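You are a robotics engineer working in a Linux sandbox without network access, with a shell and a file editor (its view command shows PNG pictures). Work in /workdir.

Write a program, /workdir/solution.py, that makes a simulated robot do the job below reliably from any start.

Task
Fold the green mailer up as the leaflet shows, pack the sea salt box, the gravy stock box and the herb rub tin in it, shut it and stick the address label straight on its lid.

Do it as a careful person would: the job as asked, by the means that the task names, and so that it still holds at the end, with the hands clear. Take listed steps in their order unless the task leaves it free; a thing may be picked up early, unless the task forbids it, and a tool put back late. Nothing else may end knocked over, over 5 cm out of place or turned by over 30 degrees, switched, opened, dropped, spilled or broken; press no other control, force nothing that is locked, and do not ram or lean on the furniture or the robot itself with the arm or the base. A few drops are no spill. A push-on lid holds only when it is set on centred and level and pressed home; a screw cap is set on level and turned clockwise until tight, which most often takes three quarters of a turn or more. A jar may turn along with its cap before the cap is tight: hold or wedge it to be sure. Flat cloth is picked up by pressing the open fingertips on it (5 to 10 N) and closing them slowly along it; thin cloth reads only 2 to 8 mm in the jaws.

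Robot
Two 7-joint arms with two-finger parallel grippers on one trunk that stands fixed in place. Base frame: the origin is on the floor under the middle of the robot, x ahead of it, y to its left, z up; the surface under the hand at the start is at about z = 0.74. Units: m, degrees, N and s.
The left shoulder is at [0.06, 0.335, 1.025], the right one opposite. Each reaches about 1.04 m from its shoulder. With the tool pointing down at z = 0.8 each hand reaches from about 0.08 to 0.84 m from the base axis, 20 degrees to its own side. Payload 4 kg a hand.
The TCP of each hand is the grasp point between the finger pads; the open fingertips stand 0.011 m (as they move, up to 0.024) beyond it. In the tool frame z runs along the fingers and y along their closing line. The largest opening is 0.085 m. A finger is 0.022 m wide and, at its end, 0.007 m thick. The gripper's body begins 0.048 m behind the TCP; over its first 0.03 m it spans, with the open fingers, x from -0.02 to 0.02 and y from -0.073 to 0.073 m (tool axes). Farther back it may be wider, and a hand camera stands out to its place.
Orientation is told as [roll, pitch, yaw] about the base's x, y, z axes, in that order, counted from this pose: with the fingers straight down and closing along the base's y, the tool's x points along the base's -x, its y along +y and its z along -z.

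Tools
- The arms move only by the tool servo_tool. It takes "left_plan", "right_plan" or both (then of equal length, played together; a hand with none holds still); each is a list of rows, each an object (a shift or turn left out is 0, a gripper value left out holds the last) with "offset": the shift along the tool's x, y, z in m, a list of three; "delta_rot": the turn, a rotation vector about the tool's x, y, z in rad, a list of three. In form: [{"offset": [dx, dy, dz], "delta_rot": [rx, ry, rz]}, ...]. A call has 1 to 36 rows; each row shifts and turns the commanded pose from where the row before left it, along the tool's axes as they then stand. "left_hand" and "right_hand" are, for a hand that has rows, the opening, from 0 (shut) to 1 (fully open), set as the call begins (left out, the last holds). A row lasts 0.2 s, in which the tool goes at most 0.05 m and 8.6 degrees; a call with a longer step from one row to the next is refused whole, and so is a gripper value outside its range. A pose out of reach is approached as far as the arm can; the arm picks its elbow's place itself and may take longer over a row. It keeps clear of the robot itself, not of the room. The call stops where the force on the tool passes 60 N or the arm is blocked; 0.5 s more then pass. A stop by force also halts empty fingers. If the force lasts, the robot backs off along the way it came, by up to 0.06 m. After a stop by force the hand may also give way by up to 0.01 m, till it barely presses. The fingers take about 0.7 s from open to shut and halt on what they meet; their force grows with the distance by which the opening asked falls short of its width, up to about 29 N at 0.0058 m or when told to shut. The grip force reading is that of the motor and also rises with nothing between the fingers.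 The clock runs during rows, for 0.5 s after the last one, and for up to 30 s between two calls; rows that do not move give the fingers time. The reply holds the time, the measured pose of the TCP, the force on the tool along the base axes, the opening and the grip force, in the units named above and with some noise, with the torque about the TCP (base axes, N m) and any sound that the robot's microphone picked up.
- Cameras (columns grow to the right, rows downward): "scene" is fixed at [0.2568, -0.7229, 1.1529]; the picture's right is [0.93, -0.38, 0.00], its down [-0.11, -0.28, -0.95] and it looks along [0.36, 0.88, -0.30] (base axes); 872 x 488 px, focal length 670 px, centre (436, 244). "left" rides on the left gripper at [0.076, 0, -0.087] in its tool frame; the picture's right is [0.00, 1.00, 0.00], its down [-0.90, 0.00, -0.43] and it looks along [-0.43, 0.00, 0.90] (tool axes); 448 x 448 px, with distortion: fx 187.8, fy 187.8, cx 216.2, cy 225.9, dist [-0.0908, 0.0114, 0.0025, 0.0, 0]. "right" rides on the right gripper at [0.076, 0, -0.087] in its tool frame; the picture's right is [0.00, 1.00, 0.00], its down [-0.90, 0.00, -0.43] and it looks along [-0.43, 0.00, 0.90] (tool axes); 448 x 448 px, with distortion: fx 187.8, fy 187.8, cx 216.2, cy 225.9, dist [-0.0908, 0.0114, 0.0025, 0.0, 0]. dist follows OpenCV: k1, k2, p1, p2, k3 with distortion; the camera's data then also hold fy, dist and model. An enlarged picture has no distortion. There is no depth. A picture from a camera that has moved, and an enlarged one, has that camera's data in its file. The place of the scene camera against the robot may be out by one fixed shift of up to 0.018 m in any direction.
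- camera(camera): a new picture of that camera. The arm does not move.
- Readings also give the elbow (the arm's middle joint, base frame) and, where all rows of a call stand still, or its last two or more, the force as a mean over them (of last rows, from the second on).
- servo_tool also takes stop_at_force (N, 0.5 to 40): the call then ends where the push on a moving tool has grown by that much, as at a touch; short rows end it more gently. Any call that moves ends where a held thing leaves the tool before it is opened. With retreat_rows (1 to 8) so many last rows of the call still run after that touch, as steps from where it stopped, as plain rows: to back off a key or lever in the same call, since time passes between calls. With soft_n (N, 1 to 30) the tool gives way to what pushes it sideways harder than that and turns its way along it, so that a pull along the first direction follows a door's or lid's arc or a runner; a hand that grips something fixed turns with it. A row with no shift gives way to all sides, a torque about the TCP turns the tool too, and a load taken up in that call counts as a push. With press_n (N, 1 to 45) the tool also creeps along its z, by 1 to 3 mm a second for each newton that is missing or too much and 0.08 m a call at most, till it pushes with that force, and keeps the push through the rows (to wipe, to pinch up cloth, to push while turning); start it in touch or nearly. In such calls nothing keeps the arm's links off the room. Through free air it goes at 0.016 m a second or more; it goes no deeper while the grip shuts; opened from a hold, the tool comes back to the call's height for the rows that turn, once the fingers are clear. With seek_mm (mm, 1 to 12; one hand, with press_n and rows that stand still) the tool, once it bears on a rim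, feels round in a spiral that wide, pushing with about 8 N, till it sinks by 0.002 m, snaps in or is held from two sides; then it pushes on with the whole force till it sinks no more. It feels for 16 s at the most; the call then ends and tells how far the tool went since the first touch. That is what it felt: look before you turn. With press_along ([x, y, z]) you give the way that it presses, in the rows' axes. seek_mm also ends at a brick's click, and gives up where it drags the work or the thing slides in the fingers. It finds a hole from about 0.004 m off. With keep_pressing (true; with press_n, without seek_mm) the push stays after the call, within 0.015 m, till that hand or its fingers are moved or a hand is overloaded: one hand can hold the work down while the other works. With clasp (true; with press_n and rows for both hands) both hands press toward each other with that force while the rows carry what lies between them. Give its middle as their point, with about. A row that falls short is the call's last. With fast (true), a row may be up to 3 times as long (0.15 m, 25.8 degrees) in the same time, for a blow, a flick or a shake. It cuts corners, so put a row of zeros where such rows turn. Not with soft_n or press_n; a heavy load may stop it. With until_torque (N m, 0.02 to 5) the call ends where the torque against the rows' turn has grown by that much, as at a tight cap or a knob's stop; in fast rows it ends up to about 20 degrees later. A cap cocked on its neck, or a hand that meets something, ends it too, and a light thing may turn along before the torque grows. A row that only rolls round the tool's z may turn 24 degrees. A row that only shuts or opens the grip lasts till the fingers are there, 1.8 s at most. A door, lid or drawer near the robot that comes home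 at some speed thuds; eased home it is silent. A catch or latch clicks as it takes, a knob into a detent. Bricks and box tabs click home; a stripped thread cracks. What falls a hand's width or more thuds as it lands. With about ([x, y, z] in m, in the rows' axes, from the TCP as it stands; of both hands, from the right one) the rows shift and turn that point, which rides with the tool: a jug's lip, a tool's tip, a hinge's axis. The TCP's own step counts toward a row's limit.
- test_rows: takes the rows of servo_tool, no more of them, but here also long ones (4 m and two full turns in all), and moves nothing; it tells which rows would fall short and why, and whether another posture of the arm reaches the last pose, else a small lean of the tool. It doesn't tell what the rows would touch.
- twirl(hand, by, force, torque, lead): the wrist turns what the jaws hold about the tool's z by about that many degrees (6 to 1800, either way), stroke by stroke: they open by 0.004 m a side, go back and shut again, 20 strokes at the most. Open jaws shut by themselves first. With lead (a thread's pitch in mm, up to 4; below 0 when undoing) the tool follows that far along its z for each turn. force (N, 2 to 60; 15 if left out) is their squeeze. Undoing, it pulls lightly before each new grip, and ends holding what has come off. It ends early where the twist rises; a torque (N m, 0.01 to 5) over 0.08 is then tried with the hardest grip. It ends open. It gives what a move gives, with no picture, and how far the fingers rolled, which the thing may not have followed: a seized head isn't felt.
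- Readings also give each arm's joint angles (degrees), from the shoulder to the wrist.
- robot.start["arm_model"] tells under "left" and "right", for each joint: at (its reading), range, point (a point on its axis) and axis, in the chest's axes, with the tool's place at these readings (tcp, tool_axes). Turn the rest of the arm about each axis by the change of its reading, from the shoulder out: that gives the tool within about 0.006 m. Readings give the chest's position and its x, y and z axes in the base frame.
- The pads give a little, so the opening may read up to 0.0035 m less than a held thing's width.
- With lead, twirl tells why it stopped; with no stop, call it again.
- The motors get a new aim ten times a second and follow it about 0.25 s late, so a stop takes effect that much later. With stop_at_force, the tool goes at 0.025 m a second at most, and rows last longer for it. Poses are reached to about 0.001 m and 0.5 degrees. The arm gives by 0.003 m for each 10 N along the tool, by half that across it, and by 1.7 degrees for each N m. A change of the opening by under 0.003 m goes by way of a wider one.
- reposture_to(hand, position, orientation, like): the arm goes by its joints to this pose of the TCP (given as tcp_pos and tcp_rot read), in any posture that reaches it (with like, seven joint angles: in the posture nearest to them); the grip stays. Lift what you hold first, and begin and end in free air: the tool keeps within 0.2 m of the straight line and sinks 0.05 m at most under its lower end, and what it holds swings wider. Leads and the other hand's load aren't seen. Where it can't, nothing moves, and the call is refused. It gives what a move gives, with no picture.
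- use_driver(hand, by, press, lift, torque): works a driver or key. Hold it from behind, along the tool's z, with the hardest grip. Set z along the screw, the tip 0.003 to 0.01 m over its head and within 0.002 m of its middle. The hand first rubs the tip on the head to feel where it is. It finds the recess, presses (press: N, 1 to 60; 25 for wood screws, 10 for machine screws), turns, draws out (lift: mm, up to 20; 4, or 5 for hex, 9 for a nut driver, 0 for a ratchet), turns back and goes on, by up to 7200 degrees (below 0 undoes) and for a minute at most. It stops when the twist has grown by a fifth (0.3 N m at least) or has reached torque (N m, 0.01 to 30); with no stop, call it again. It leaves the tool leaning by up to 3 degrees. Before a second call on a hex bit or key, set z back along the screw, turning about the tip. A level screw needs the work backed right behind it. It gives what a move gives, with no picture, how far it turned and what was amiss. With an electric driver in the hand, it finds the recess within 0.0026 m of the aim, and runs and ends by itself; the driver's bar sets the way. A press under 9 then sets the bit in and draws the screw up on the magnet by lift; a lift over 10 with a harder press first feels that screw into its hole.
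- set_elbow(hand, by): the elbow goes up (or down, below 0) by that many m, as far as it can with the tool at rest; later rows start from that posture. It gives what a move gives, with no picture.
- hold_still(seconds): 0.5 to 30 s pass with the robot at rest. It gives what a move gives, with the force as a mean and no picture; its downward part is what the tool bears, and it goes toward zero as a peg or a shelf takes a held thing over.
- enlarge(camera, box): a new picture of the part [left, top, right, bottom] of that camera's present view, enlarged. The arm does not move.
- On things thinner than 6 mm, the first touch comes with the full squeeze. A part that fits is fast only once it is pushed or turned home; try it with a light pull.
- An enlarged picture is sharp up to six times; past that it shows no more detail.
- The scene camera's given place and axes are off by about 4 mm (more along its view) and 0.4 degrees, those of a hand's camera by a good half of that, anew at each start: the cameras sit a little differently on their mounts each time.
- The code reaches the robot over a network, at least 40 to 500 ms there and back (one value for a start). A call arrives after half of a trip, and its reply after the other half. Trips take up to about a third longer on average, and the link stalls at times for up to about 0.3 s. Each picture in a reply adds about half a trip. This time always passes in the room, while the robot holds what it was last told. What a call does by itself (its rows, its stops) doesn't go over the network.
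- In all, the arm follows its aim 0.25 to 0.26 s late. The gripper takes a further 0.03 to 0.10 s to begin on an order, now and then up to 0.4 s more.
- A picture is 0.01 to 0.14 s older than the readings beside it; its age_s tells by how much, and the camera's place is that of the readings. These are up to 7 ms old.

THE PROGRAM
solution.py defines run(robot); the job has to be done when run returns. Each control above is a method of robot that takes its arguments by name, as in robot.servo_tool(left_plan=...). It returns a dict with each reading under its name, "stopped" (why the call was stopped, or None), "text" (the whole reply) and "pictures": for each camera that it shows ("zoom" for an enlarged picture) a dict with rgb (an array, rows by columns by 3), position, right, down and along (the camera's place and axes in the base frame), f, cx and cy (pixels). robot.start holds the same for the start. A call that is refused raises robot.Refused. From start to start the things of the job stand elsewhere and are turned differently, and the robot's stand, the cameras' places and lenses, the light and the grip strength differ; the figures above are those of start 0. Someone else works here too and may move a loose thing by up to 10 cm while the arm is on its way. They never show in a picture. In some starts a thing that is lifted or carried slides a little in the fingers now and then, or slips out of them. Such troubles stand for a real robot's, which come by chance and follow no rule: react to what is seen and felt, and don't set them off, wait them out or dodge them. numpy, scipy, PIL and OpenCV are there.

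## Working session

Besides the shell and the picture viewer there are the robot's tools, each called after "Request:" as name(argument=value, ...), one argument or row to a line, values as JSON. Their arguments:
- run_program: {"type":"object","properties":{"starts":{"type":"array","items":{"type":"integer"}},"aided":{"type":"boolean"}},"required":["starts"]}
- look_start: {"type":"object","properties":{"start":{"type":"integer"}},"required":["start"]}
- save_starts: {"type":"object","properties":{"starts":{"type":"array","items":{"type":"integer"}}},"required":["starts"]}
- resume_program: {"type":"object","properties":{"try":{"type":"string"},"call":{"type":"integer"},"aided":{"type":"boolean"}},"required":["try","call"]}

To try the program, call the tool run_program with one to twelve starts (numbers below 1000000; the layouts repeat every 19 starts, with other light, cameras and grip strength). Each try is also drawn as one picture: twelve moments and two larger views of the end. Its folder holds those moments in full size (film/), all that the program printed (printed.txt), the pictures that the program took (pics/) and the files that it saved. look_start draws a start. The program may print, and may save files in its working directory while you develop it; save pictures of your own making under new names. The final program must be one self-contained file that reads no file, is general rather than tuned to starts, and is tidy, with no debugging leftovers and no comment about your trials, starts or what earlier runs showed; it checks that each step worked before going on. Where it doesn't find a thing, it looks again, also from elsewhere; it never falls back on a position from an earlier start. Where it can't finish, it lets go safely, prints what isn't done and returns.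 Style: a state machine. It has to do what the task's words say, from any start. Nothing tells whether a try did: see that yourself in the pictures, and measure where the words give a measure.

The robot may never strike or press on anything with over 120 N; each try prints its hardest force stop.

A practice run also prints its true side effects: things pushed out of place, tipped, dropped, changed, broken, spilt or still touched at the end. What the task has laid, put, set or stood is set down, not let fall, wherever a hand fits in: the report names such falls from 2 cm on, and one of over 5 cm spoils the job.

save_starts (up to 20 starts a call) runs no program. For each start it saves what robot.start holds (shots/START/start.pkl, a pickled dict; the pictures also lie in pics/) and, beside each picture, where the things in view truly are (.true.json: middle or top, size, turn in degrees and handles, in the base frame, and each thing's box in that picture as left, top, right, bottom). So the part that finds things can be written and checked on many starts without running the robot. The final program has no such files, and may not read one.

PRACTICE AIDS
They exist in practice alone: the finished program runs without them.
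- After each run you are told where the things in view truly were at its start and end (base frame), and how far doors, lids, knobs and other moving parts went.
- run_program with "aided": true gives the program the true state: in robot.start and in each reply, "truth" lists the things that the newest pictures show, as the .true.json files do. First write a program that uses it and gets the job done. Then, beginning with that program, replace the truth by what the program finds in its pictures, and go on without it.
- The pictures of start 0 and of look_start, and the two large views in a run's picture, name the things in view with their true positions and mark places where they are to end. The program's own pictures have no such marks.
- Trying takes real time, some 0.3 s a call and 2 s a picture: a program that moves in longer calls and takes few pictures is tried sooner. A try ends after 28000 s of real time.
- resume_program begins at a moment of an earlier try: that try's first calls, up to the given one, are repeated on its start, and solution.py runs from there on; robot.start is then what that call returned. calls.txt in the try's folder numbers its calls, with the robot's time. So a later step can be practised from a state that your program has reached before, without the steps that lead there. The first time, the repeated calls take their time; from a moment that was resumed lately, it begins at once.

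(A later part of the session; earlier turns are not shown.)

```bash
cd /workdir; cat src/d_sight*; cat src/e_things*
```

```text
# ---------------------------------------------------------------------------- seeing

CAMERAS = HANDS + ("scene",)
MOUNT_SPREAD = {"left": vec(*[0.003] * 3, *[0.005] * 3), "right": vec(*[0.003] * 3, *[0.005] * 3),
                "scene": vec(*[0.012] * 3, *[0.008] * 3)}

# `measure` is how strongly a pixel shows the colour; `least` is the share of its brightness that counts.
Colour = namedtuple("Colour", "measure least")
GREEN = Colour(lambda r, g, b: g - np.maximum(r, b), 0.13)
BLUE = Colour(lambda r, g, b: np.minimum(b - r, 2.5 * (b - g)), 0.06)
RED = Colour(lambda r, g, b: r - g - 1.5 * np.maximum(g - b, 0), 0.055)
YELLOW = Colour(lambda r, g, b: np.minimum(r, g) - b - np.abs(r - g) / 2, 0.11)
WHITE = Colour(lambda r, g, b: cv2.morphologyEx(np.minimum(r, b), cv2.MORPH_CLOSE, np.ones((5, 5))) - 0.7, 0.0)


class View:
    """A picture without distortion, its colours as shares of the table's grey."""

    def __init__(self, camera, picture, mount):
        self.camera, self.mount = camera, mount
        self.given = vec(*picture["position"]), np.column_stack([picture[key] for key in ("right", "down", "along")])
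        self.lens = np.array([[picture["f"], 0, picture["cx"]], [0, picture.get("fy", picture["f"]), picture["cy"]], [0, 0, 1]])
        rgb = np.ascontiguousarray(picture["rgb"]).astype(np.float32)
        light = rgb.reshape(-1, 3)[::7]
        balanced = light / np.median(light[light.min(1) >= np.percentile(light.min(1), 95)], 0)
        light = light[np.ptp(balanced, axis=1) < 0.2 * balanced.max(1)]
        rgb /= np.median(light[light[:, 1] >= np.percentile(light[:, 1], 65)], 0)
        if "dist" in picture:
            bent, self.lens = self.lens, self.lens + [[0, 0, 30], [0, 0, 30], [0, 0, 0]]
            size = rgb.shape[1] + 60, rgb.shape[0] + 60
            maps = cv2.initUndistortRectifyMap(bent, vec(*picture["dist"]), None, self.lens, size, cv2.CV_32FC1)
            rgb = cv2.remap(rgb, *maps, cv2.INTER_LINEAR)
        self.rgb = cv2.GaussianBlur(rgb, (0, 0), 0.6)
        self.brightness = self.rgb.max(2)
        self.chroma = self.brightness - self.rgb.min(2)
        self.behind_arms = np.zeros(self.brightness.shape, np.uint8)
        self.layers = {}

    def dark(self, limit=0.36):
        return (self.brightness < limit) & (self.chroma < 0.05)

    def own_hand(self, limit=0.36):
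        """The dark pixels that join up with the bottom of a hand camera's picture."""
        dark = self.dark(limit) & (self.camera in HANDS)
        blobs = cv2.connectedComponents(dark.astype(np.uint8))[1]
        return dark & np.isin(blobs, blobs[-1])

    def mask(self, balls, farthest):
        """Note what the balls hide that are nearer than the given point."""
        eye, axes = self.pose()
        for middle, radius in balls:
            depth = (middle - eye) @ axes[:, 2]
            if radius + 0.02 < depth and np.linalg.norm(middle - eye) < np.linalg.norm(farthest - eye) + 0.08:
                cv2.circle(self.behind_arms, self.project(middle).astype(int).tolist(), int(self.lens[0, 0] * radius / depth), 1, -1)

    def pose(self):
        place, axes = self.given
        return place + axes @ self.mount[:3], axes @ Rotation.from_rotvec(self.mount[3:]).as_matrix()

    def matrix(self):
        place, axes = self.pose()
        return self.lens @ np.column_stack([axes.T, -axes.T @ place])

    def project(self, points):
        matrix = self.matrix()
        image = points @ matrix[:, :3].T + matrix[:, 3]
        return image[..., :2] / np.maximum(image[..., 2:], 0.01)

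    def plain(self):
        """Which pixels look like bare table."""
        contrast = cv2.morphologyEx(self.rgb, cv2.MORPH_GRADIENT, np.ones((3, 3))).max(2)
        busy = (contrast > 0.08) | (self.chroma > 0.06) | (self.brightness < 0.55)
        return cv2.morphologyEx(busy.astype(np.uint8), cv2.MORPH_CLOSE, np.ones((9, 9))) == 0

    def layer(self, colour):
        """How strongly each pixel shows a colour, and a vote: 1 for it, -1 against, 0 where hidden."""
        if colour not in self.layers:
            measure = colour.measure(*cv2.split(self.rgb))
            shown = (measure > colour.least * (self.brightness + 0.08)).astype(np.uint8)
            shown = cv2.morphologyEx(shown, cv2.MORPH_CLOSE, np.ones((3, 3)))
            hidden = (self.own_hand(0.72) if colour is WHITE else self.dark()) | (self.behind_arms > 0)
            if colour is WHITE:
                shown[hidden] = 0
            self.layers[colour] = measure, np.where(shown, 1, np.where(hidden, 0, -1)).astype(np.float32)
        return self.layers[colour]


def sample(image, pixels):
    return cv2.remap(image, pixels.astype(np.float32), None, cv2.INTER_LINEAR)


class Chart:
    """A grid over the work area, for pictures laid out on a level plane: x down the rows, y across."""

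    def __init__(self, cell, corner=(0.1, -0.8), size=(1.0, 1.7)):
        self.cell, self.corner = cell, vec(*corner)
        self.shape = tuple(np.round(vec(*size) / cell).astype(int))

    def place_of(self, index):
        return self.corner + self.cell * np.asarray(index)

    def index_of(self, place):
        return np.clip(np.round((place - self.corner) / self.cell).astype(int), 0, vec(*self.shape).astype(int) - 1)

    def read(self, image, places):
        return image[tuple(np.moveaxis(self.index_of(places[..., :2]), -1, 0))]

    def lay(self, view, image, z):
        plane = np.array([[0, self.cell, self.corner[0]], [self.cell, 0, self.corner[1]], [0, 0, z], [0, 0, 1]])
        warp = view.matrix() @ plane
        rows, columns = np.indices(self.shape)
        ahead = warp[2, 0] * columns + warp[2, 1] * rows + warp[2, 2] > 0.01
        return ahead * cv2.warpPerspective(image.astype(np.float32), warp, self.shape[::-1], flags=cv2.INTER_LINEAR | cv2.WARP_INVERSE_MAP)

    def votes(self, views, colour, z):
        """The mean vote of the views that see each cell."""
        laid = np.array([self.lay(view, view.layer(colour)[1], z) for view in views])
        return laid.sum(0) / np.maximum(np.abs(laid).sum(0), 1)

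    def paint(self, polygons):
        image = np.zeros(self.shape, np.uint8)
        for polygon in polygons:
            corners = (polygon[:, :2] - self.corner)[:, ::-1] / self.cell
            cv2.fillConvexPoly(image, np.round(corners * 16).astype(np.int32), 1, shift=4)
        return image

    def places(self):
        return self.place_of(np.moveaxis(np.indices(self.shape), 0, -1))

    def distance_from(self, place):
        return np.linalg.norm(self.places() - place[:2], axis=2)

    def distance_to(self, taken):
        return self.cell * cv2.distanceTransform((taken == 0).astype(np.uint8), cv2.DIST_L2, 5)


def rectangle(u0, u1, v0, v1):
    return [(u0, v0), (u1, v0), (u1, v1), (u0, v1)]


def covered(corners, normals, eye, rays, depth=np.inf):
    """Which rays from the eye pass through a convex face, within that multiple of their length."""
    relative = corners - eye
    sides = np.tensordot(rays, np.cross(relative, np.roll(relative, -1, 1)), (1, 2))
    reach = (relative[:, 0] * normals).sum(1) / (rays @ normals.T + 1e-12)
    return (((sides >= 0).all(2) | (sides <= 0).all(2)) & (reach > 0) & (reach < depth)).any(1)


class Shape:
    """Convex faces on hinged parts. Its state is x, y, z, yaw and the angle of each hinge."""

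    def __init__(self, colour, faces, hinges=(), thickness=0.0):
        self.colour, self.hinges, self.thickness = colour, hinges, thickness
        self.parts = np.array([part for part, _ in faces])
        most = max(len(outline) for _, outline in faces)
        self.corners = np.array([[*outline, *[outline[-1]] * (most - len(outline))] for _, outline in faces], float)
        areas = np.cross(self.corners, np.roll(self.corners, -1, 1)).sum(1)
        self.normals = areas / np.linalg.norm(areas, axis=1, keepdims=True)
        marks = []
        for face, outline in enumerate(self.corners):
            for first, second in zip(outline, np.roll(outline, -1, 0)):
                length = np.linalg.norm(second - first)
                count = int(round(length / (0.007 if thickness else 0.004)))
                marks += [(face, first + (second - first) * (k + 0.5) / count, (second - first) / length) for k in range(count)]
        self.mark_faces, self.marks, self.tangents = map(np.array, zip(*marks))
        self.outwards = np.cross(self.tangents, self.normals[self.mark_faces])
        eye = vec(0, 0, 5)
        self.cut = (thickness > 0) & ~covered(self.corners, self.normals, eye, self.marks + 0.001 * self.outwards - eye)

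    def placements(self, state):
        """The turn and the shift of each face."""
        turns, shifts = [turn_z(state[3])], [state[:3]]
        for (parent, point, axis), angle in zip(self.hinges, state[4:]):
            turns.append(turns[parent] @ turn(axis, angle))
            shifts.append(shifts[parent] + (turns[parent] - turns[-1]) @ point)
        return np.array(turns)[self.parts], np.array(shifts)[self.parts]

    def outlines(self, state):
        turns, shifts = self.placements(state)
        return self.corners @ turns.transpose(0, 2, 1) + shifts[:, None]

    def points(self, state):
        turns, shifts = self.placements(state)
        return np.einsum("nij,nj->ni", turns[self.mark_faces], self.marks) + shifts[self.mark_faces]

    def matches(self, views, z, chart, yaws, where=1, rim=None):
        """The places (x, y, yaw) where the flat shape matches best on a level plane, the best first."""
        votes, cell = chart.votes(views, self.colour, z), chart.cell
        half = cell * np.ceil((np.linalg.norm(self.corners[..., :2], axis=2).max() + 0.06) / cell)
        stencil, scores = Chart(cell, (-half, -half), (2 * half + cell,) * 2), []
        for yaw in yaws:
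            inside = stencil.paint(self.corners @ turn_z(yaw).T)
            around = stencil.distance_to(inside) < 0.014 if rim is None else stencil.paint([rim @ turn_z(yaw).T])
            around = around * (1 - inside)
            scores.append(cv2.filter2D(votes, -1, (inside / inside.sum() - around / around.sum()) / 2, borderType=cv2.BORDER_CONSTANT))
        best = np.max(scores, 0) * where
        for _ in range(8):
            index = np.unravel_index(best.argmax(), best.shape)
            if best[index] < 0.4:
                return
            yield vec(*chart.place_of(index), yaws[np.argmax([score[index] for score in scores])])
            best[chart.distance_from(chart.place_of(index)) < 0.04] = 0

    def overlap(self, state, views):
        """The votes of the pixels that the shape covers, in a coarse drawing."""
        outlines, total = self.outlines(state), 0
        for view in views:
            votes = view.layer(self.colour)[1][::2, ::2]
            drawing = np.zeros(votes.shape, np.uint8)
            for corners in np.round(np.clip(view.project(outlines), -4000, 4000) * 8).astype(np.int32):
                cv2.fillConvexPoly(drawing, corners, 1, shift=4)
            total += votes[drawing > 0].sum()
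        return total

    def scan(self, state, index, values, views):
        """The state with one value changed to the one that overlaps best; in doubt it stays."""
        trials = np.tile(state, (len(values) + 1, 1))
        trials[1:, index] = values
        return max(trials, key=lambda trial: self.overlap(trial, views) - 1.5 * abs(trial[index] - state[index]))

    def fit_roughly(self, state, spread, views):
        """Move each free value in shrinking steps for as long as the overlap grows."""
        expected, state = state, state.copy()
        free = np.flatnonzero(spread)

        def worth(trial):
            return self.overlap(trial, views) - 6 * (((trial - expected)[free] / spread[free]) ** 2).sum()

        best = worth(state)
        for share in (1, 1, 0.5, 0.5, 0.25, 0.12):
            for index in free:
                for step in (share * spread[index], -share * spread[index]):
                    while True:
                        trial = state.copy()
                        trial[index] += step
                        gain = worth(trial) - best
                        if gain <= 0:
                            break
                        state, best = trial, best + gain
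        return state

    def edges_in(self, view, state, reach):
        """Match the visible outline to the picture's edges.

        Returns the marks that were matched, how far off each is in pixels, how that changes as
        the mark moves, and how many marks should have been seen.
        """
        measure, votes = view.layer(self.colour)
        turns = self.placements(state)[0]
        outlines, normals = self.outlines(state), np.einsum("fij,fj->fi", turns, self.normals)
        tangents, outwards = (np.einsum("nij,nj->ni", turns[self.mark_faces], x) for x in (self.tangents, self.outwards))
        eye, axes = view.pose()
        points = self.points(state)
        distance = np.linalg.norm(points - eye, axis=1, keepdims=True)
        rays = (points - eye) / distance
        facing = (rays * normals[self.mark_faces]).sum(1, keepdims=True)
        across = np.cross(tangents, rays)
        across *= np.sign((across * outwards).sum(1, keepdims=True)) / (np.linalg.norm(across, axis=1, keepdims=True) + 1e-9)
        cut_shows = self.cut & ((rays * outwards).sum(1) < -0.3)
        points = points - np.sign(facing) * normals[self.mark_faces] * self.thickness / 2
        beyond = points + across * (0.0005 + 1.5 * distance / view.lens[0, 0])
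        pixels = view.project(points)
        seen = (np.abs(facing[:, 0]) > 0.08) & ((points - eye) @ axes[:, 2] > 0.05)
        seen &= ((pixels > 3) & (pixels < vec(*votes.shape[::-1]) - 4)).all(1)
        seen &= ~covered(outlines, normals, eye, points - eye, 0.996) & (cut_shows | ~covered(outlines, normals, eye, beyond - eye))
        index = np.flatnonzero(seen)
        if not len(index):
            return index, np.zeros(0), np.zeros((0, 3)), 0
        points, pixels = points[index], pixels[index]
        along = view.project(points + 1e-4 * tangents[index]) - pixels
        normal = along[:, ::-1] * (1, -1) / (np.linalg.norm(along, axis=1, keepdims=True) + 1e-12)
        normal *= np.sign((normal * (view.project(beyond[index]) - pixels)).sum(1, keepdims=True))
        offsets = np.arange(-reach - 1.5, reach + 1.6, 0.5)
        profile = sample(measure, pixels[:, None] + normal[:, None] * offsets[:, None])
        drop, offsets = profile[:, :-4] - profile[:, 4:], offsets[2:-2]
        peak = 1 + (drop * np.exp(-0.5 * (offsets / reach) ** 2))[:, 1:-1].argmax(1)
        before, here, after = (drop[np.arange(len(peak)), peak + k] for k in (-1, 0, 1))
        miss = offsets[peak] + np.clip(0.25 * (after - before) / np.maximum(2 * here - before - after, 1e-6), -0.5, 0.5)
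        sides = sample(votes, pixels[:, None] + normal[:, None] * (miss[:, None, None] + vec(-2, 3)[:, None]))
        open_to_view = (np.abs(sides) > 0.3).all(1)
        matched = open_to_view & (here > 0.025) & (sides[:, 0] > 0)
        slope = np.column_stack([((view.project(points + 1e-4 * axis) - pixels) * normal).sum(1) for axis in np.eye(3)]) / 1e-4
        return index[matched], miss[matched], slope[matched], open_to_view.sum()

    def fit(self, state, spread, views, calibrate=False, reaches=(7, 5, 3.5, 2.5, 2, 2)):
        """Fit the outline to the edges in the views; with `calibrate`, the cameras' mounts too.

        Returns the state, the doubt that is left in it, and the share of the outline that was found.
        """
        expected, state = state, state.copy()
        free = np.flatnonzero(spread)
        mounts = {view.camera: view.mount for view in views} if calibrate else {}
        scales = np.concatenate([spread[free], *[MOUNT_SPREAD[camera] for camera in mounts]])
        for reach in reaches:
            points = self.points(state)
            moves = np.array([self.points(state + 0.01 * spread * (np.arange(len(state)) == k)) - points for k in free]) / 0.01
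            stiffness, pull = np.eye(len(scales)), -np.concatenate([(state - expected)[free], *mounts.values()]) / scales
            found = wanted = 0
            for view in views:
                index, miss, slope, count = self.edges_in(view, state, reach)
                rows = np.zeros((len(index), len(scales)))
                rows[:, :len(free)] = np.einsum("knj,nj->nk", moves[:, index], slope)
                if calibrate:
                    eye, axes = view.pose()
                    column = len(free) + 6 * list(mounts).index(view.camera)
                    rows[:, column:column + 6] = -np.hstack([slope @ axes, np.cross(points[index] - eye, slope) @ axes]) * MOUNT_SPREAD[view.camera]
                weighted = rows.T / (1 + (miss / (0.35 * reach)) ** 2)
                stiffness, pull = stiffness + weighted @ rows, pull + weighted @ miss
                found, wanted = found + (np.abs(miss) < 1.2).sum(), wanted + count
            step = np.linalg.solve(stiffness, pull) * scales
            state[free] += step[:len(free)]
            for mount, change in zip(mounts.values(), step[len(free):].reshape(-1, 6)):
                mount += change
        doubt = np.zeros(len(state))
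        doubt[free] = (np.sqrt(np.diag(np.linalg.inv(stiffness))) * scales)[:len(free)]
        return state, doubt, found / max(wanted, 20)


def prism(colour, outline, height):
    """A thing with upright sides."""
    top = [(*corner, height) for corner in outline]
    sides = [[(*a, 0), (*b, 0), (*b, height), (*a, height)] for a, b in zip(outline, outline[1:] + outline[:1])]
    return Shape(colour, [(0, face) for face in [top] + sides])


# ---------------------------------------------------------------------------- the things

def mailer_shape():
    """The blank's panels, each with its parent, a point of its crease and the way it lies from there."""
    side_top = HALF_LENGTH + WALL
    inner, rim = side_top + WALL_TOP, HALF_WIDTH + WALL
    end, tuck = inner + INNER_WALL, rim + LID
    ear = [(EAR_HINGE, 0.0625), (0.1502, 0.064), (0.1502, 0.1145), (0.124, 0.1285), (EAR_HINGE, 0.13)]
    wing = [(WING_HINGE, 0.134), (0.11, 0.141), (0.131, 0.158), (0.1513, 0.184), (0.1513, 0.218), (WING_HINGE, 0.241)]
    flap = [(0.0827, tuck), (0.0827, 0.294), (0.077, 0.308), (0.063, 0.314)]
    panels = {"front": ("floor", (0, -HALF_WIDTH), (0, -1), rectangle(-EAR_HINGE, EAR_HINGE, -rim, -HALF_WIDTH)),
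              "back": ("floor", (0, HALF_WIDTH), (0, 1), rectangle(-EAR_HINGE, EAR_HINGE, HALF_WIDTH, rim)),
              "lid": ("back", (0, rim), (0, 1), rectangle(-WING_HINGE, WING_HINGE, rim, tuck)),
              "tuck": ("lid", (0, tuck), (0, 1), flap + [(-u, v) for u, v in flap[::-1]])}
    for hand, side in SIDE.items():
        inner_wall = [(inner, -0.0563), (end, -0.0533), (end, 0.0533), (inner, 0.0563)]
        for name, parent, crease, outline in (
                ("front ear", "front", EAR_HINGE, [(u, -v) for u, v in ear]),
                ("back ear", "back", EAR_HINGE, ear),
                ("wing", "lid", WING_HINGE, wing),
                ("wall", "floor", HALF_LENGTH, rectangle(HALF_LENGTH, side_top, -0.0604, 0.0604)),
                ("top", hand + " wall", side_top, rectangle(side_top, inner, -0.0563, 0.0563)),
                ("inner", hand + " top", inner, inner_wall)):
            panels[f"{hand} {name}"] = parent, (side * crease, 0), (side, 0), [(side * u, v) for u, v in outline]
    names = ["floor", *panels]
    outlines = [rectangle(-HALF_LENGTH, HALF_LENGTH, -HALF_WIDTH, HALF_WIDTH)] + [panel[3] for panel in panels.values()]
    faces = [(part, [(u, v, HINGE_W) for u, v in outline]) for part, outline in enumerate(outlines)]
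    hinges = [(names.index(parent), vec(*point, HINGE_W), np.cross(vec(*way, 0), vec(0, 0, 1))) for parent, point, way, _ in panels.values()]
    return Shape(GREEN, faces, hinges, CARD), list(panels)


MAILER, CREASES = mailer_shape()


def block(colour, length, width, height):
    return prism(colour, rectangle(-length / 2, length / 2, -width / 2, width / 2), height)


def tin(colour, width, height):
    return prism(colour, [(cos(a) * width / 2, sin(a) * width / 2) for a in range(0, 360, 20)], height)


# `place` is where it is set down in the mailer, `push_to` the u to which it is then slid, `hold_at`
# how far in front of its middle the fingers take it and `lean` how far the wrist leans forward.
Good = namedtuple("Good", "name shape length width height place push_to hold_at lean")
GOODS = (Good("sea salt box", block(BLUE, 0.070, 0.046, 0.018), 0.070, 0.046, 0.018, (-0.016, 0.004), -0.052, 0.0, 0),
         Good("herb rub tin", tin(YELLOW, 0.052, 0.018), 0.052, 0.052, 0.018, (0.018, 0.022), 0.051, 0.0, 11),
         Good("gravy stock box", block(RED, 0.075, 0.040, 0.017), 0.075, 0.040, 0.017, (0.002, 0.004), None, 0.015, 0))

LABEL_HALF = 0.046
# The label's state ends with how far its right side and its front are raised.
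LABEL = Shape(WHITE, [(2, [(u, v, 0) for u, v in rectangle(-LABEL_HALF, LABEL_HALF, -LABEL_HALF, LABEL_HALF)])],
              [(0, vec(0, 0, 0), vec(0, -1, 0)), (1, vec(0, 0, 0), vec(-1, 0, 0))])
FEEDER_HEIGHT = 0.0755
FEEDER_TOP = np.array([(u, v, 0) for u, v in rectangle(-0.06, 0.06, -0.022, 0.096)])
DARK_RIM = np.minimum(FEEDER_TOP, 0.06)
```

```bash
cd /workdir; cat src/g_move*; cat src/l_job*
```

```text
# ---------------------------------------------------------------------------- making room

GRIP_HEIGHT = 0.008
CLASP_V, EAR_END = 0.09, 0.1502
WORK_Y, WORK_YAW = 0.05, -90


def patch(u0, u1, v0, v1):
    return np.array([(u, v, 0) for u in sweep(u0, u1, 0.02) for v in sweep(v0, v1, 0.02)])


# Where the hands come down on the table, and where they pass low over it, while they fold.
FINGER_ROOM = np.vstack([patch(-0.29, 0.29, -0.07, 0.07), patch(-0.21, 0.21, -0.14, 0.33)])
HAND_ROOM = np.vstack([patch(-0.3, 0.3, -0.16, 0.18), patch(-0.24, 0.24, 0.18, 0.3)])
OUTLINE = MAILER.marks[MAILER.cut][::3]
CLASP_POINTS = np.array([(side * (EAR_END + 0.02), CLASP_V, 0) for side in (-1, 1)])

# The direction of the hand's camera, and how far the wrist leans toward it.
Grasp = namedtuple("Grasp", "camera lean")


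def heading(direction):
    return np.degrees(np.arctan2(direction[1], direction[0]))


class Mover(Watcher):
    """Takes the goods in the left hand and slides the mailer with both."""

    def travel(self, aims, height, grips=None):
        """Up to a clear height, across, and down to each hand's aim."""
        paths = {}
        for hand, aim in aims.items():
            now = self.arms.aim(hand, aim.tip)
            top = self.z + height
            paths[hand] = [now._replace(point=vec(*now.point[:2], max(top, now.point[2]))),
                           aim._replace(point=vec(*aim.point[:2], max(top, aim.point[2]))), aim]
        if grips:
            self.arms.move({hand: path[:1] for hand, path in paths.items()},
                           {hand: self.arms.opening(hand) + 0.003 for hand in paths})
            paths = {hand: path[1:] for hand, path in paths.items()}
        self.arms.move(paths, grips)
        for hand in aims:
            self.arms.settle(hand)

    def change_posture(self, hand, posture):
        """High up on its own side of the mailer, bring an arm into the upright or the level posture."""
        arms, side = self.arms, SIDE[hand]
        now = arms.aim(hand, fingertips())
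        u, v, w = self.box.to_local(now.point)
        with suppress(OutOfReach):
            arms.go(hand, now._replace(point=self.box.to_base((side * max(0.22, side * u), v, max(w, 0.13)))),
                    now._replace(point=self.box.to_base((side * 0.22, 0.03, 0.31))))
        camera = TO_BACK if (hand, posture) == ("right", LEVEL) else TO_LEFT
        aim = self.box.aim((side * 0.2, 0.03, 0.31), camera, (side * 80 * (posture == LEVEL), 0))
        try:
            arms.reposture(hand, aim, posture)
        except self.robot.Refused:
            arms.reposture(hand, self.box.aim((side * 0.32, 0.03, 0.33), TO_BACK), UPRIGHT)
            arms.reposture(hand, aim, posture)

    def stand_aside(self):
        """Give the left hand the room over the middle of the table."""
        if self.arms.tip("right")[1] > -0.2:
            self.travel({"right": BASE.aim((0.5, -0.28, self.z + 0.25), 0)}, 0.25)

    def feel_table(self):
        """Touch the middle of the flat card to learn the table's height."""
        arms = self.arms
        self.stand_aside()
        self.travel({"left": BASE.aim(self.box.to_base((0, 0.06, 0.025)), 90)}, 0.15, {"left": 0.0})
        if not arms.shift("left", vec(0, 0, -0.045), step=0.003, stop_at_force=3):
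            raise Trouble("the table is not where it seems to be")
        arms.stay("left", 2)
        self.z = arms.tip("left")[2] - CARD
        arms.shift("left", vec(0, 0, 0.02), step=0.012)
        if self.locate() > 0.02:
            raise Trouble("the mailer has moved")

    @staticmethod
    def grasp_aim(good, place, grasp, w):
        frame = Frame(*place.origin, grasp.camera - TO_FRONT)
        return frame.aim((0, -good.hold_at, w), TO_FRONT, (0, -grasp.lean), fingertips(good.width))

    def grasp_for(self, good, leans):
        """A grasp within the arm's reach with the first of these leans that allows one, or None."""
        place = self.places[good.name]
        toward = heading(SHOULDER["left"] - place.origin) % 360
        cameras = [min(toward, 165), 90] if good.length == good.width else [place.yaw, place.yaw + 180]
        cameras = sorted((c for c in cameras if abs(wrap(c - 45)) < 145), key=lambda c: abs(wrap(c - 100)))
        for tolerance in (1, 8):
            for grasp in (Grasp(camera, lean) for lean in leans for camera in cameras):
                aim = self.grasp_aim(good, place, grasp, GRIP_HEIGHT)
                if np.linalg.norm(within_reach("left", aim).lean - aim.lean) < tolerance:
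                    return grasp
        return None

    def packing_leans(self, good):
        return range(good.lean, 17, 2)

    def seek(self, good):
        """Look for a good all over the table."""
        for views in self.overlook():
            place = self.find_good(good, views, self.work_area())
            if place:
                self.places[good.name] = place
                return self.stand_aside()
        raise Trouble(f"the {good.name} is not to be seen")

    def pick(self, good, leans):
        """Take a good from the table; tells the grasp, or None if no such grasp reaches it."""
        arms = self.arms
        opening = min(FULL_OPENING, good.width + 0.028)
        for height in (0.11, 0.045, 0.045, 0.045, 0.045):
            grasp, place = self.grasp_for(good, leans), self.places[good.name]
            if not grasp:
                return None
            self.travel({"left": self.grasp_aim(good, place, grasp, height)}, height, {"left": opening})
            seen = self.find_good(good, self.look(("left", "scene"), place), self.near(place))
            self.seen(good, seen)
            if not seen:
                self.seek(good)
                continue
            self.places[good.name] = seen
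            if height < 0.1 and np.linalg.norm(seen.origin - place.origin) < 0.006:
                break
        else:
            raise Trouble(f"the {good.name} is not where it was seen")
        if good.length != good.width:
            grasp = grasp._replace(camera=grasp.camera + wrap(seen.yaw - grasp.camera, 180))
        arms.go("left", self.grasp_aim(good, seen, grasp, 0.028), step=0.015)
        if arms.go("left", self.grasp_aim(good, seen, grasp, GRIP_HEIGHT), step=0.004, stop_at_force=5):
            raise Trouble(f"a finger came down on the {good.name}")
        arms.stay("left", 3, grip=0.0)
        self.note("gripped", ["left"])
        if abs(arms.opening("left") - good.width) > 0.006:
            raise Trouble(f"the {good.name} is not in the hand")
        arms.load = good
        arms.go("left", self.grasp_aim(good, seen, grasp, 0.035), step=0.02)
        return grasp

    def set_down(self, good, aim_at):
        """Lower the good till it bears on something, and let go."""
        arms = self.arms
        arms.settle("left")
        arms.go("left", aim_at(GRIP_HEIGHT - 0.0015), step=0.004, stop_at_force=6)
        self.note("down", ["left"])
        arms.load = None
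        arms.stay("left", 3, grip=good.width + 0.007)
        arms.go("left", aim_at(max(0.04, arms.tip("left")[2] - self.z + 0.02)), step=0.015)

    def park(self, good, keep_out):
        """Move a good to a bare place that is easy to reach and clear of the given points."""
        grasp = self.pick(good, sorted(range(-45, 46, 5), key=abs))
        if not grasp:
            raise Trouble(f"the {good.name} is out of reach")
        chart, start = self.table.chart, self.places[good.name]
        places = chart.places()
        room = [self.table.room(self.feeder()) - 0.01, self.table.inward(places), self.distance_to_points(keep_out)]
        room += [chart.distance_from(place.origin) - 0.05 for name, place in self.places.items() if name != good.name]
        reach = chart.distance_from(SHOULDER["left"])
        worth = np.minimum(np.min(room, 0), 0.06) - 0.03 * chart.distance_from(start.origin) - np.abs(reach - np.clip(reach, 0.34, 0.62))
        worth[(places[..., 1] < 0.1) | (places[..., 1] > 0.58)] = -1
        goal = Frame(*places[np.unravel_index(worth.argmax(), worth.shape)], self.z, 120)
        aim_at = partial(self.grasp_aim, good, goal, grasp._replace(camera=goal.yaw))
        self.arms.go("left", aim_at(0.035))
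        self.set_down(good, aim_at)
        self.places[good.name] = goal

    def distance_to_points(self, points):
        chart = self.table.chart
        marked = np.zeros(chart.shape, bool)
        marked[tuple(chart.index_of(points[:, :2]).T)] = True
        return chart.distance_to(marked)

    def work_place(self):
        """Where to fold: the lid away, the front wall over the table's edge, room for the hands."""
        table = self.table
        room, frames = table.room(self.feeder()), []
        for y in np.arange(-0.06, 0.181, 0.005):
            edge = np.polyval(table.edge, y)
            frames.append(Frame(np.clip(0.44, edge + 0.075, edge + 0.11), y, self.z, WORK_YAW))

        def cost(frame):
            crowding = np.maximum(0, 0.01 - table.chart.read(room, frame.to_base(HAND_ROOM)))
            goods = frame.to_local([place.origin for place in self.places.values()])
            in_the_way = np.linalg.norm(goods[:, None] - FINGER_ROOM, axis=2).min(1) < 0.045
            return 2 * crowding.sum() + 0.03 * in_the_way.sum() + abs(frame.origin[1] - WORK_Y)

        return min(frames, key=cost)

    def route_to(self, goal):
        """Frames along which the flat mailer slides to the goal, as clear of other things as can be."""
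        table, pivot = self.table, vec(0, CLASP_V, 0)
        ends = np.array([frame.to_base(pivot)[:2] for frame in (self.box, goal)])
        grid = Chart(0.01, ends.min(0) - 0.16, np.ptp(ends, axis=0) + 0.32)
        yaws = sweep(self.box.yaw, self.box.yaw + wrap(goal.yaw - self.box.yaw), 5)
        room = table.room(self.feeder())
        from_goods = self.distance_to_points(np.array([place.origin for place in self.places.values()]))
        cost = []
        for yaw in yaws:
            outline, tips = (grid.places()[:, :, None] + ((points - pivot) @ turn_z(yaw).T)[:, :2] for points in (OUTLINE, CLASP_POINTS))
            far = np.linalg.norm(tips[:, :, ::1 if sin(yaw) < 0 else -1] - [SHOULDER[hand][:2] for hand in HANDS], axis=3)
            wants = ((0.025 - table.chart.read(room, outline), 20), (0.06 - table.chart.read(room, tips), 20),
                     (0.05 - table.chart.read(from_goods, outline), 1), (0.03 - table.inward(tips), 20), (far - 0.7, 5))
            cost.append(1 + sum(weight * (100 * np.maximum(lack, 0).max(2)) ** 2 for lack, weight in wants))
        cells = cheapest_path(np.array(cost), (0, *grid.index_of(ends[0])), (-1, *grid.index_of(ends[1])))
        path = np.column_stack([grid.place_of(cells[:, 1:]), yaws[cells[:, 0]]])
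        path = np.vstack([[(*ends[0], yaws[0])] * 3, path[1:-1], [(*ends[1], yaws[-1])] * 3])
        path = (path[:-2] + path[1:-1] + path[2:]) / 3
        return [Frame(*vec(x, y, self.z) - turn_z(yaw) @ pivot, yaw) for x, y, yaw in path]

    def slide(self, frames, half, v, w):
        """Clasp the mailer between the fingertips at u = ±half and slide it through the frames.

        It ends early where the hands have to change sides, or if the mailer is not at the first frame.
        """
        arms = self.arms
        way = -np.sign(sin(frames[0].yaw + np.clip(frames[-1].yaw - frames[0].yaw, -10, 10)))
        limit = 0.02 + max(0, way * sin(frames[0].yaw))
        frames = list(takewhile(lambda frame: way * sin(frame.yaw) < limit, frames))
        camera = TO_RIGHT if cos(frames[len(frames) // 2].yaw) > 0.4 else TO_LEFT

        def at(frame, gap, up=0.0):
            """One behind the other, the hands lean apart so that the arms keep clear."""
            lean = 14 * cos(frame.yaw) ** 2
            return {hand: frame.aim((way * side * (half + PAD_HALF_WIDTH + gap), v, w + up + PAD_THICKNESS * sin(lean)),
                                    camera, (0, -side * np.sign(cos(frame.yaw)) * lean)) for hand, side in SIDE.items()}

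        def move(*stations, step):
            arms.move({hand: [aims[hand] for aims in stations] for hand in HANDS}, step=step)

        self.travel(at(frames[0], 0.01, 0.035), 0.13, dict.fromkeys(HANDS, 0.0))
        if self.locate() > 0.008:
            return
        move(at(self.box, 0.01, 0.005), step=0.015)
        for hand in HANDS:
            arms.settle(hand)
        move(at(self.box, 0.007), at(self.box, -0.0025), step=0.004)
        self.note("clasped")
        move(*[at(frame, -0.0025) for frame in frames[1:] or frames], step=0.016)
        self.box = frames[-1]
        self.note("slid")
        move(at(self.box, 0.006), at(self.box, 0.01, 0.04), step=0.015)


# ---------------------------------------------------------------------------- the job

MOST_FAILURES = 5


class Job(Labeller):
    """The state machine: a state's step leads on to the next state or, if it fails, to another try."""

    def __init__(self, robot):
        super().__init__(robot)
        self.states = {
            "find the things": self.survey,
            "slide the blank to the table's edge": self.place_blank,
            "crease the back wall": self.crease_back,
            "crease the front wall": self.crease_front,
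            "stand the front wall up": partial(self.stand_wall, "front"),
            "stand the back wall up": partial(self.stand_wall, "back"),
            "fold the right ears in": partial(self.fold_ears, "right"),
            "fold the left ears in": partial(self.fold_ears, "left"),
            "raise the left side": partial(self.raise_side, "left"),
            "lock the left side": partial(self.lock_side, "left"),
            "raise the right side": partial(self.raise_side, "right"),
            "lock the right side": partial(self.lock_side, "right"),
            **{f"pack the {good.name}": partial(self.pack, good) for good in GOODS},
            "fold the lid's flaps": self.fold_flaps,
            "shut the lid": self.shut_lid,
            "bring the mailer within reach of the label": self.ready_box,
            "peel the label": self.peel_label,
            "lay the label on the lid": self.lay_label,
            "press the label down": self.press_label,
        }

    def find_all(self, views, first_time):
        """Find every thing, the mailer still flat; tells whether all were there."""
        self.box = self.find_blank(views, calibrate=first_time)
        if not self.box:
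            return False
        if first_time:
            blank = MAILER.outlines(state_of(self.box, self.folds.values()))
            self.table = Table([view for view in views if view.camera in HANDS], self.z, blank)
        self.places = {good.name: self.find_good(good, views, self.work_area()) for good in GOODS}
        self.label = self.find_label(views, self.work_area())
        if not (self.label and all(self.places.values())):
            return False
        self.table.forget(self.label.to_base((0, 0.03, 0)), 0.14)
        for place in self.places.values():
            self.table.forget(place.origin, 0.062)
        return True

    def survey(self):
        at_start = [View(camera, self.robot.start["pictures"][camera], self.mounts[camera]) for camera in HANDS if not self.failures]
        for hand in HANDS:
            self.arms.reposture(hand, VANTAGES[0][hand], UPRIGHT)
        for views in islice(self.overlook(), 1, None):
            if self.find_all(at_start + views, True):
                self.feel_table()
                self.box = self.find_blank(at_start + views, calibrate=True) or self.box
                return
        raise Trouble("not all things are to be seen")

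    def place_blank(self):
        for attempt in range(7):
            if (attempt or self.failures) and not any(self.find_all(views, False) for views in self.overlook(1)):
                raise Trouble("not all things are to be seen")
            goal = self.work_place()
            off = self.box.origin - goal.origin
            there = abs(off[0]) < 0.006 and abs(off[1]) < 0.012 and abs(wrap(self.box.yaw - goal.yaw)) < 2.5
            route = [self.box] if there else self.route_to(goal)
            swept = [frame.to_base(np.vstack([OUTLINE, CLASP_POINTS])) for frame in route]
            keep_out = np.vstack(swept + [route[-1].to_base(FINGER_ROOM)])
            self.planned(goal, route)
            for good in GOODS:
                if np.linalg.norm((keep_out - self.places[good.name].origin)[:, :2], axis=1).min() < (0.038 if there else 0.045):
                    self.stand_aside()
                    self.park(good, keep_out)
            if there:
                return
            self.slide(route, EAR_END, CLASP_V, 0.0003)
        raise Trouble("the blank does not go where it is wanted")

    def draw_back(self, hand):
        """Open a hand a little, draw it back the way it points and take it out to its side."""
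        arms, side = self.arms, SIDE[hand]
        if arms.tip(hand)[2] < self.z + 0.27:
            arms.stay(hand, 3, grip=min(arms.opening(hand) + 0.015, FULL_OPENING))
            with suppress(OutOfReach):
                arms.shift(hand, -0.07 * arms.pose(hand)[1][:, 2], step=0.015)
                arms.rise([hand], self.z + 0.13)
        if abs(wrap(self.box.yaw - WORK_YAW)) < 45:
            self.change_posture(hand, UPRIGHT)
            arms.go(hand, self.box.aim((side * 0.28, -0.02, 0.15), TO_FRONT - 30))
        else:
            with suppress(OutOfReach):
                arms.shift(hand, vec(0, -side * 0.15, 0.05))

    def let_go(self):
        """Set down the good that is carried and take the hands clear; the label stays in the hand."""
        arms = self.arms
        if arms.load:
            arms.load = None
            arms.shift("left", vec(0, 0, self.z - arms.tip("left")[2]), step=0.005, stop_at_force=3)
        # The hand that holds the mailer down is the last to leave.
        for hand in sorted(HANDS, key=lambda hand: arms.force(hand)[2]):
            if hand == "right" and self.label_held:
                arms.rise([hand], self.z + 0.17)
            elif self.box:
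                self.draw_back(hand)

    def recover(self, state, giving_up):
        """Get the hands clear after a failure; tells in which state to go on."""
        names = list(self.states)
        try:
            self.let_go()
            if giving_up and self.label_held:
                self.return_label()
                self.let_go()
            if names.index(state) > 1:
                self.locate()
        except (Trouble, self.robot.Refused) as trouble:
            print(f"After letting go: {trouble}.")
        go_back = state == "peel the label" or state == "crease the back wall" and self.folds["back"] < 4
        return names[names.index(state) - go_back]

    def run(self):
        names, failures = list(self.states), Counter()
        successor = dict(zip(names, names[1:]))
        state = names[0]
        while state:
            self.failures = failures[state]
            try:
                self.entering(state)
                self.states[state]()
                state = successor.get(state)
            except (Trouble, self.robot.Refused) as trouble:
                print(f"Could not {state}: {trouble}.")
                self.failed(trouble)
                failures[state] += 1
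                if failures[state] == MOST_FAILURES:
                    self.recover(state, giving_up=True)
                    print("Not done: " + "; ".join(names[names.index(state):]) + ".")
                    return
                state = self.recover(state, giving_up=False)
        print("The mailer is folded, packed, shut and labelled.")


def run(robot):
    Job(robot).run()
```

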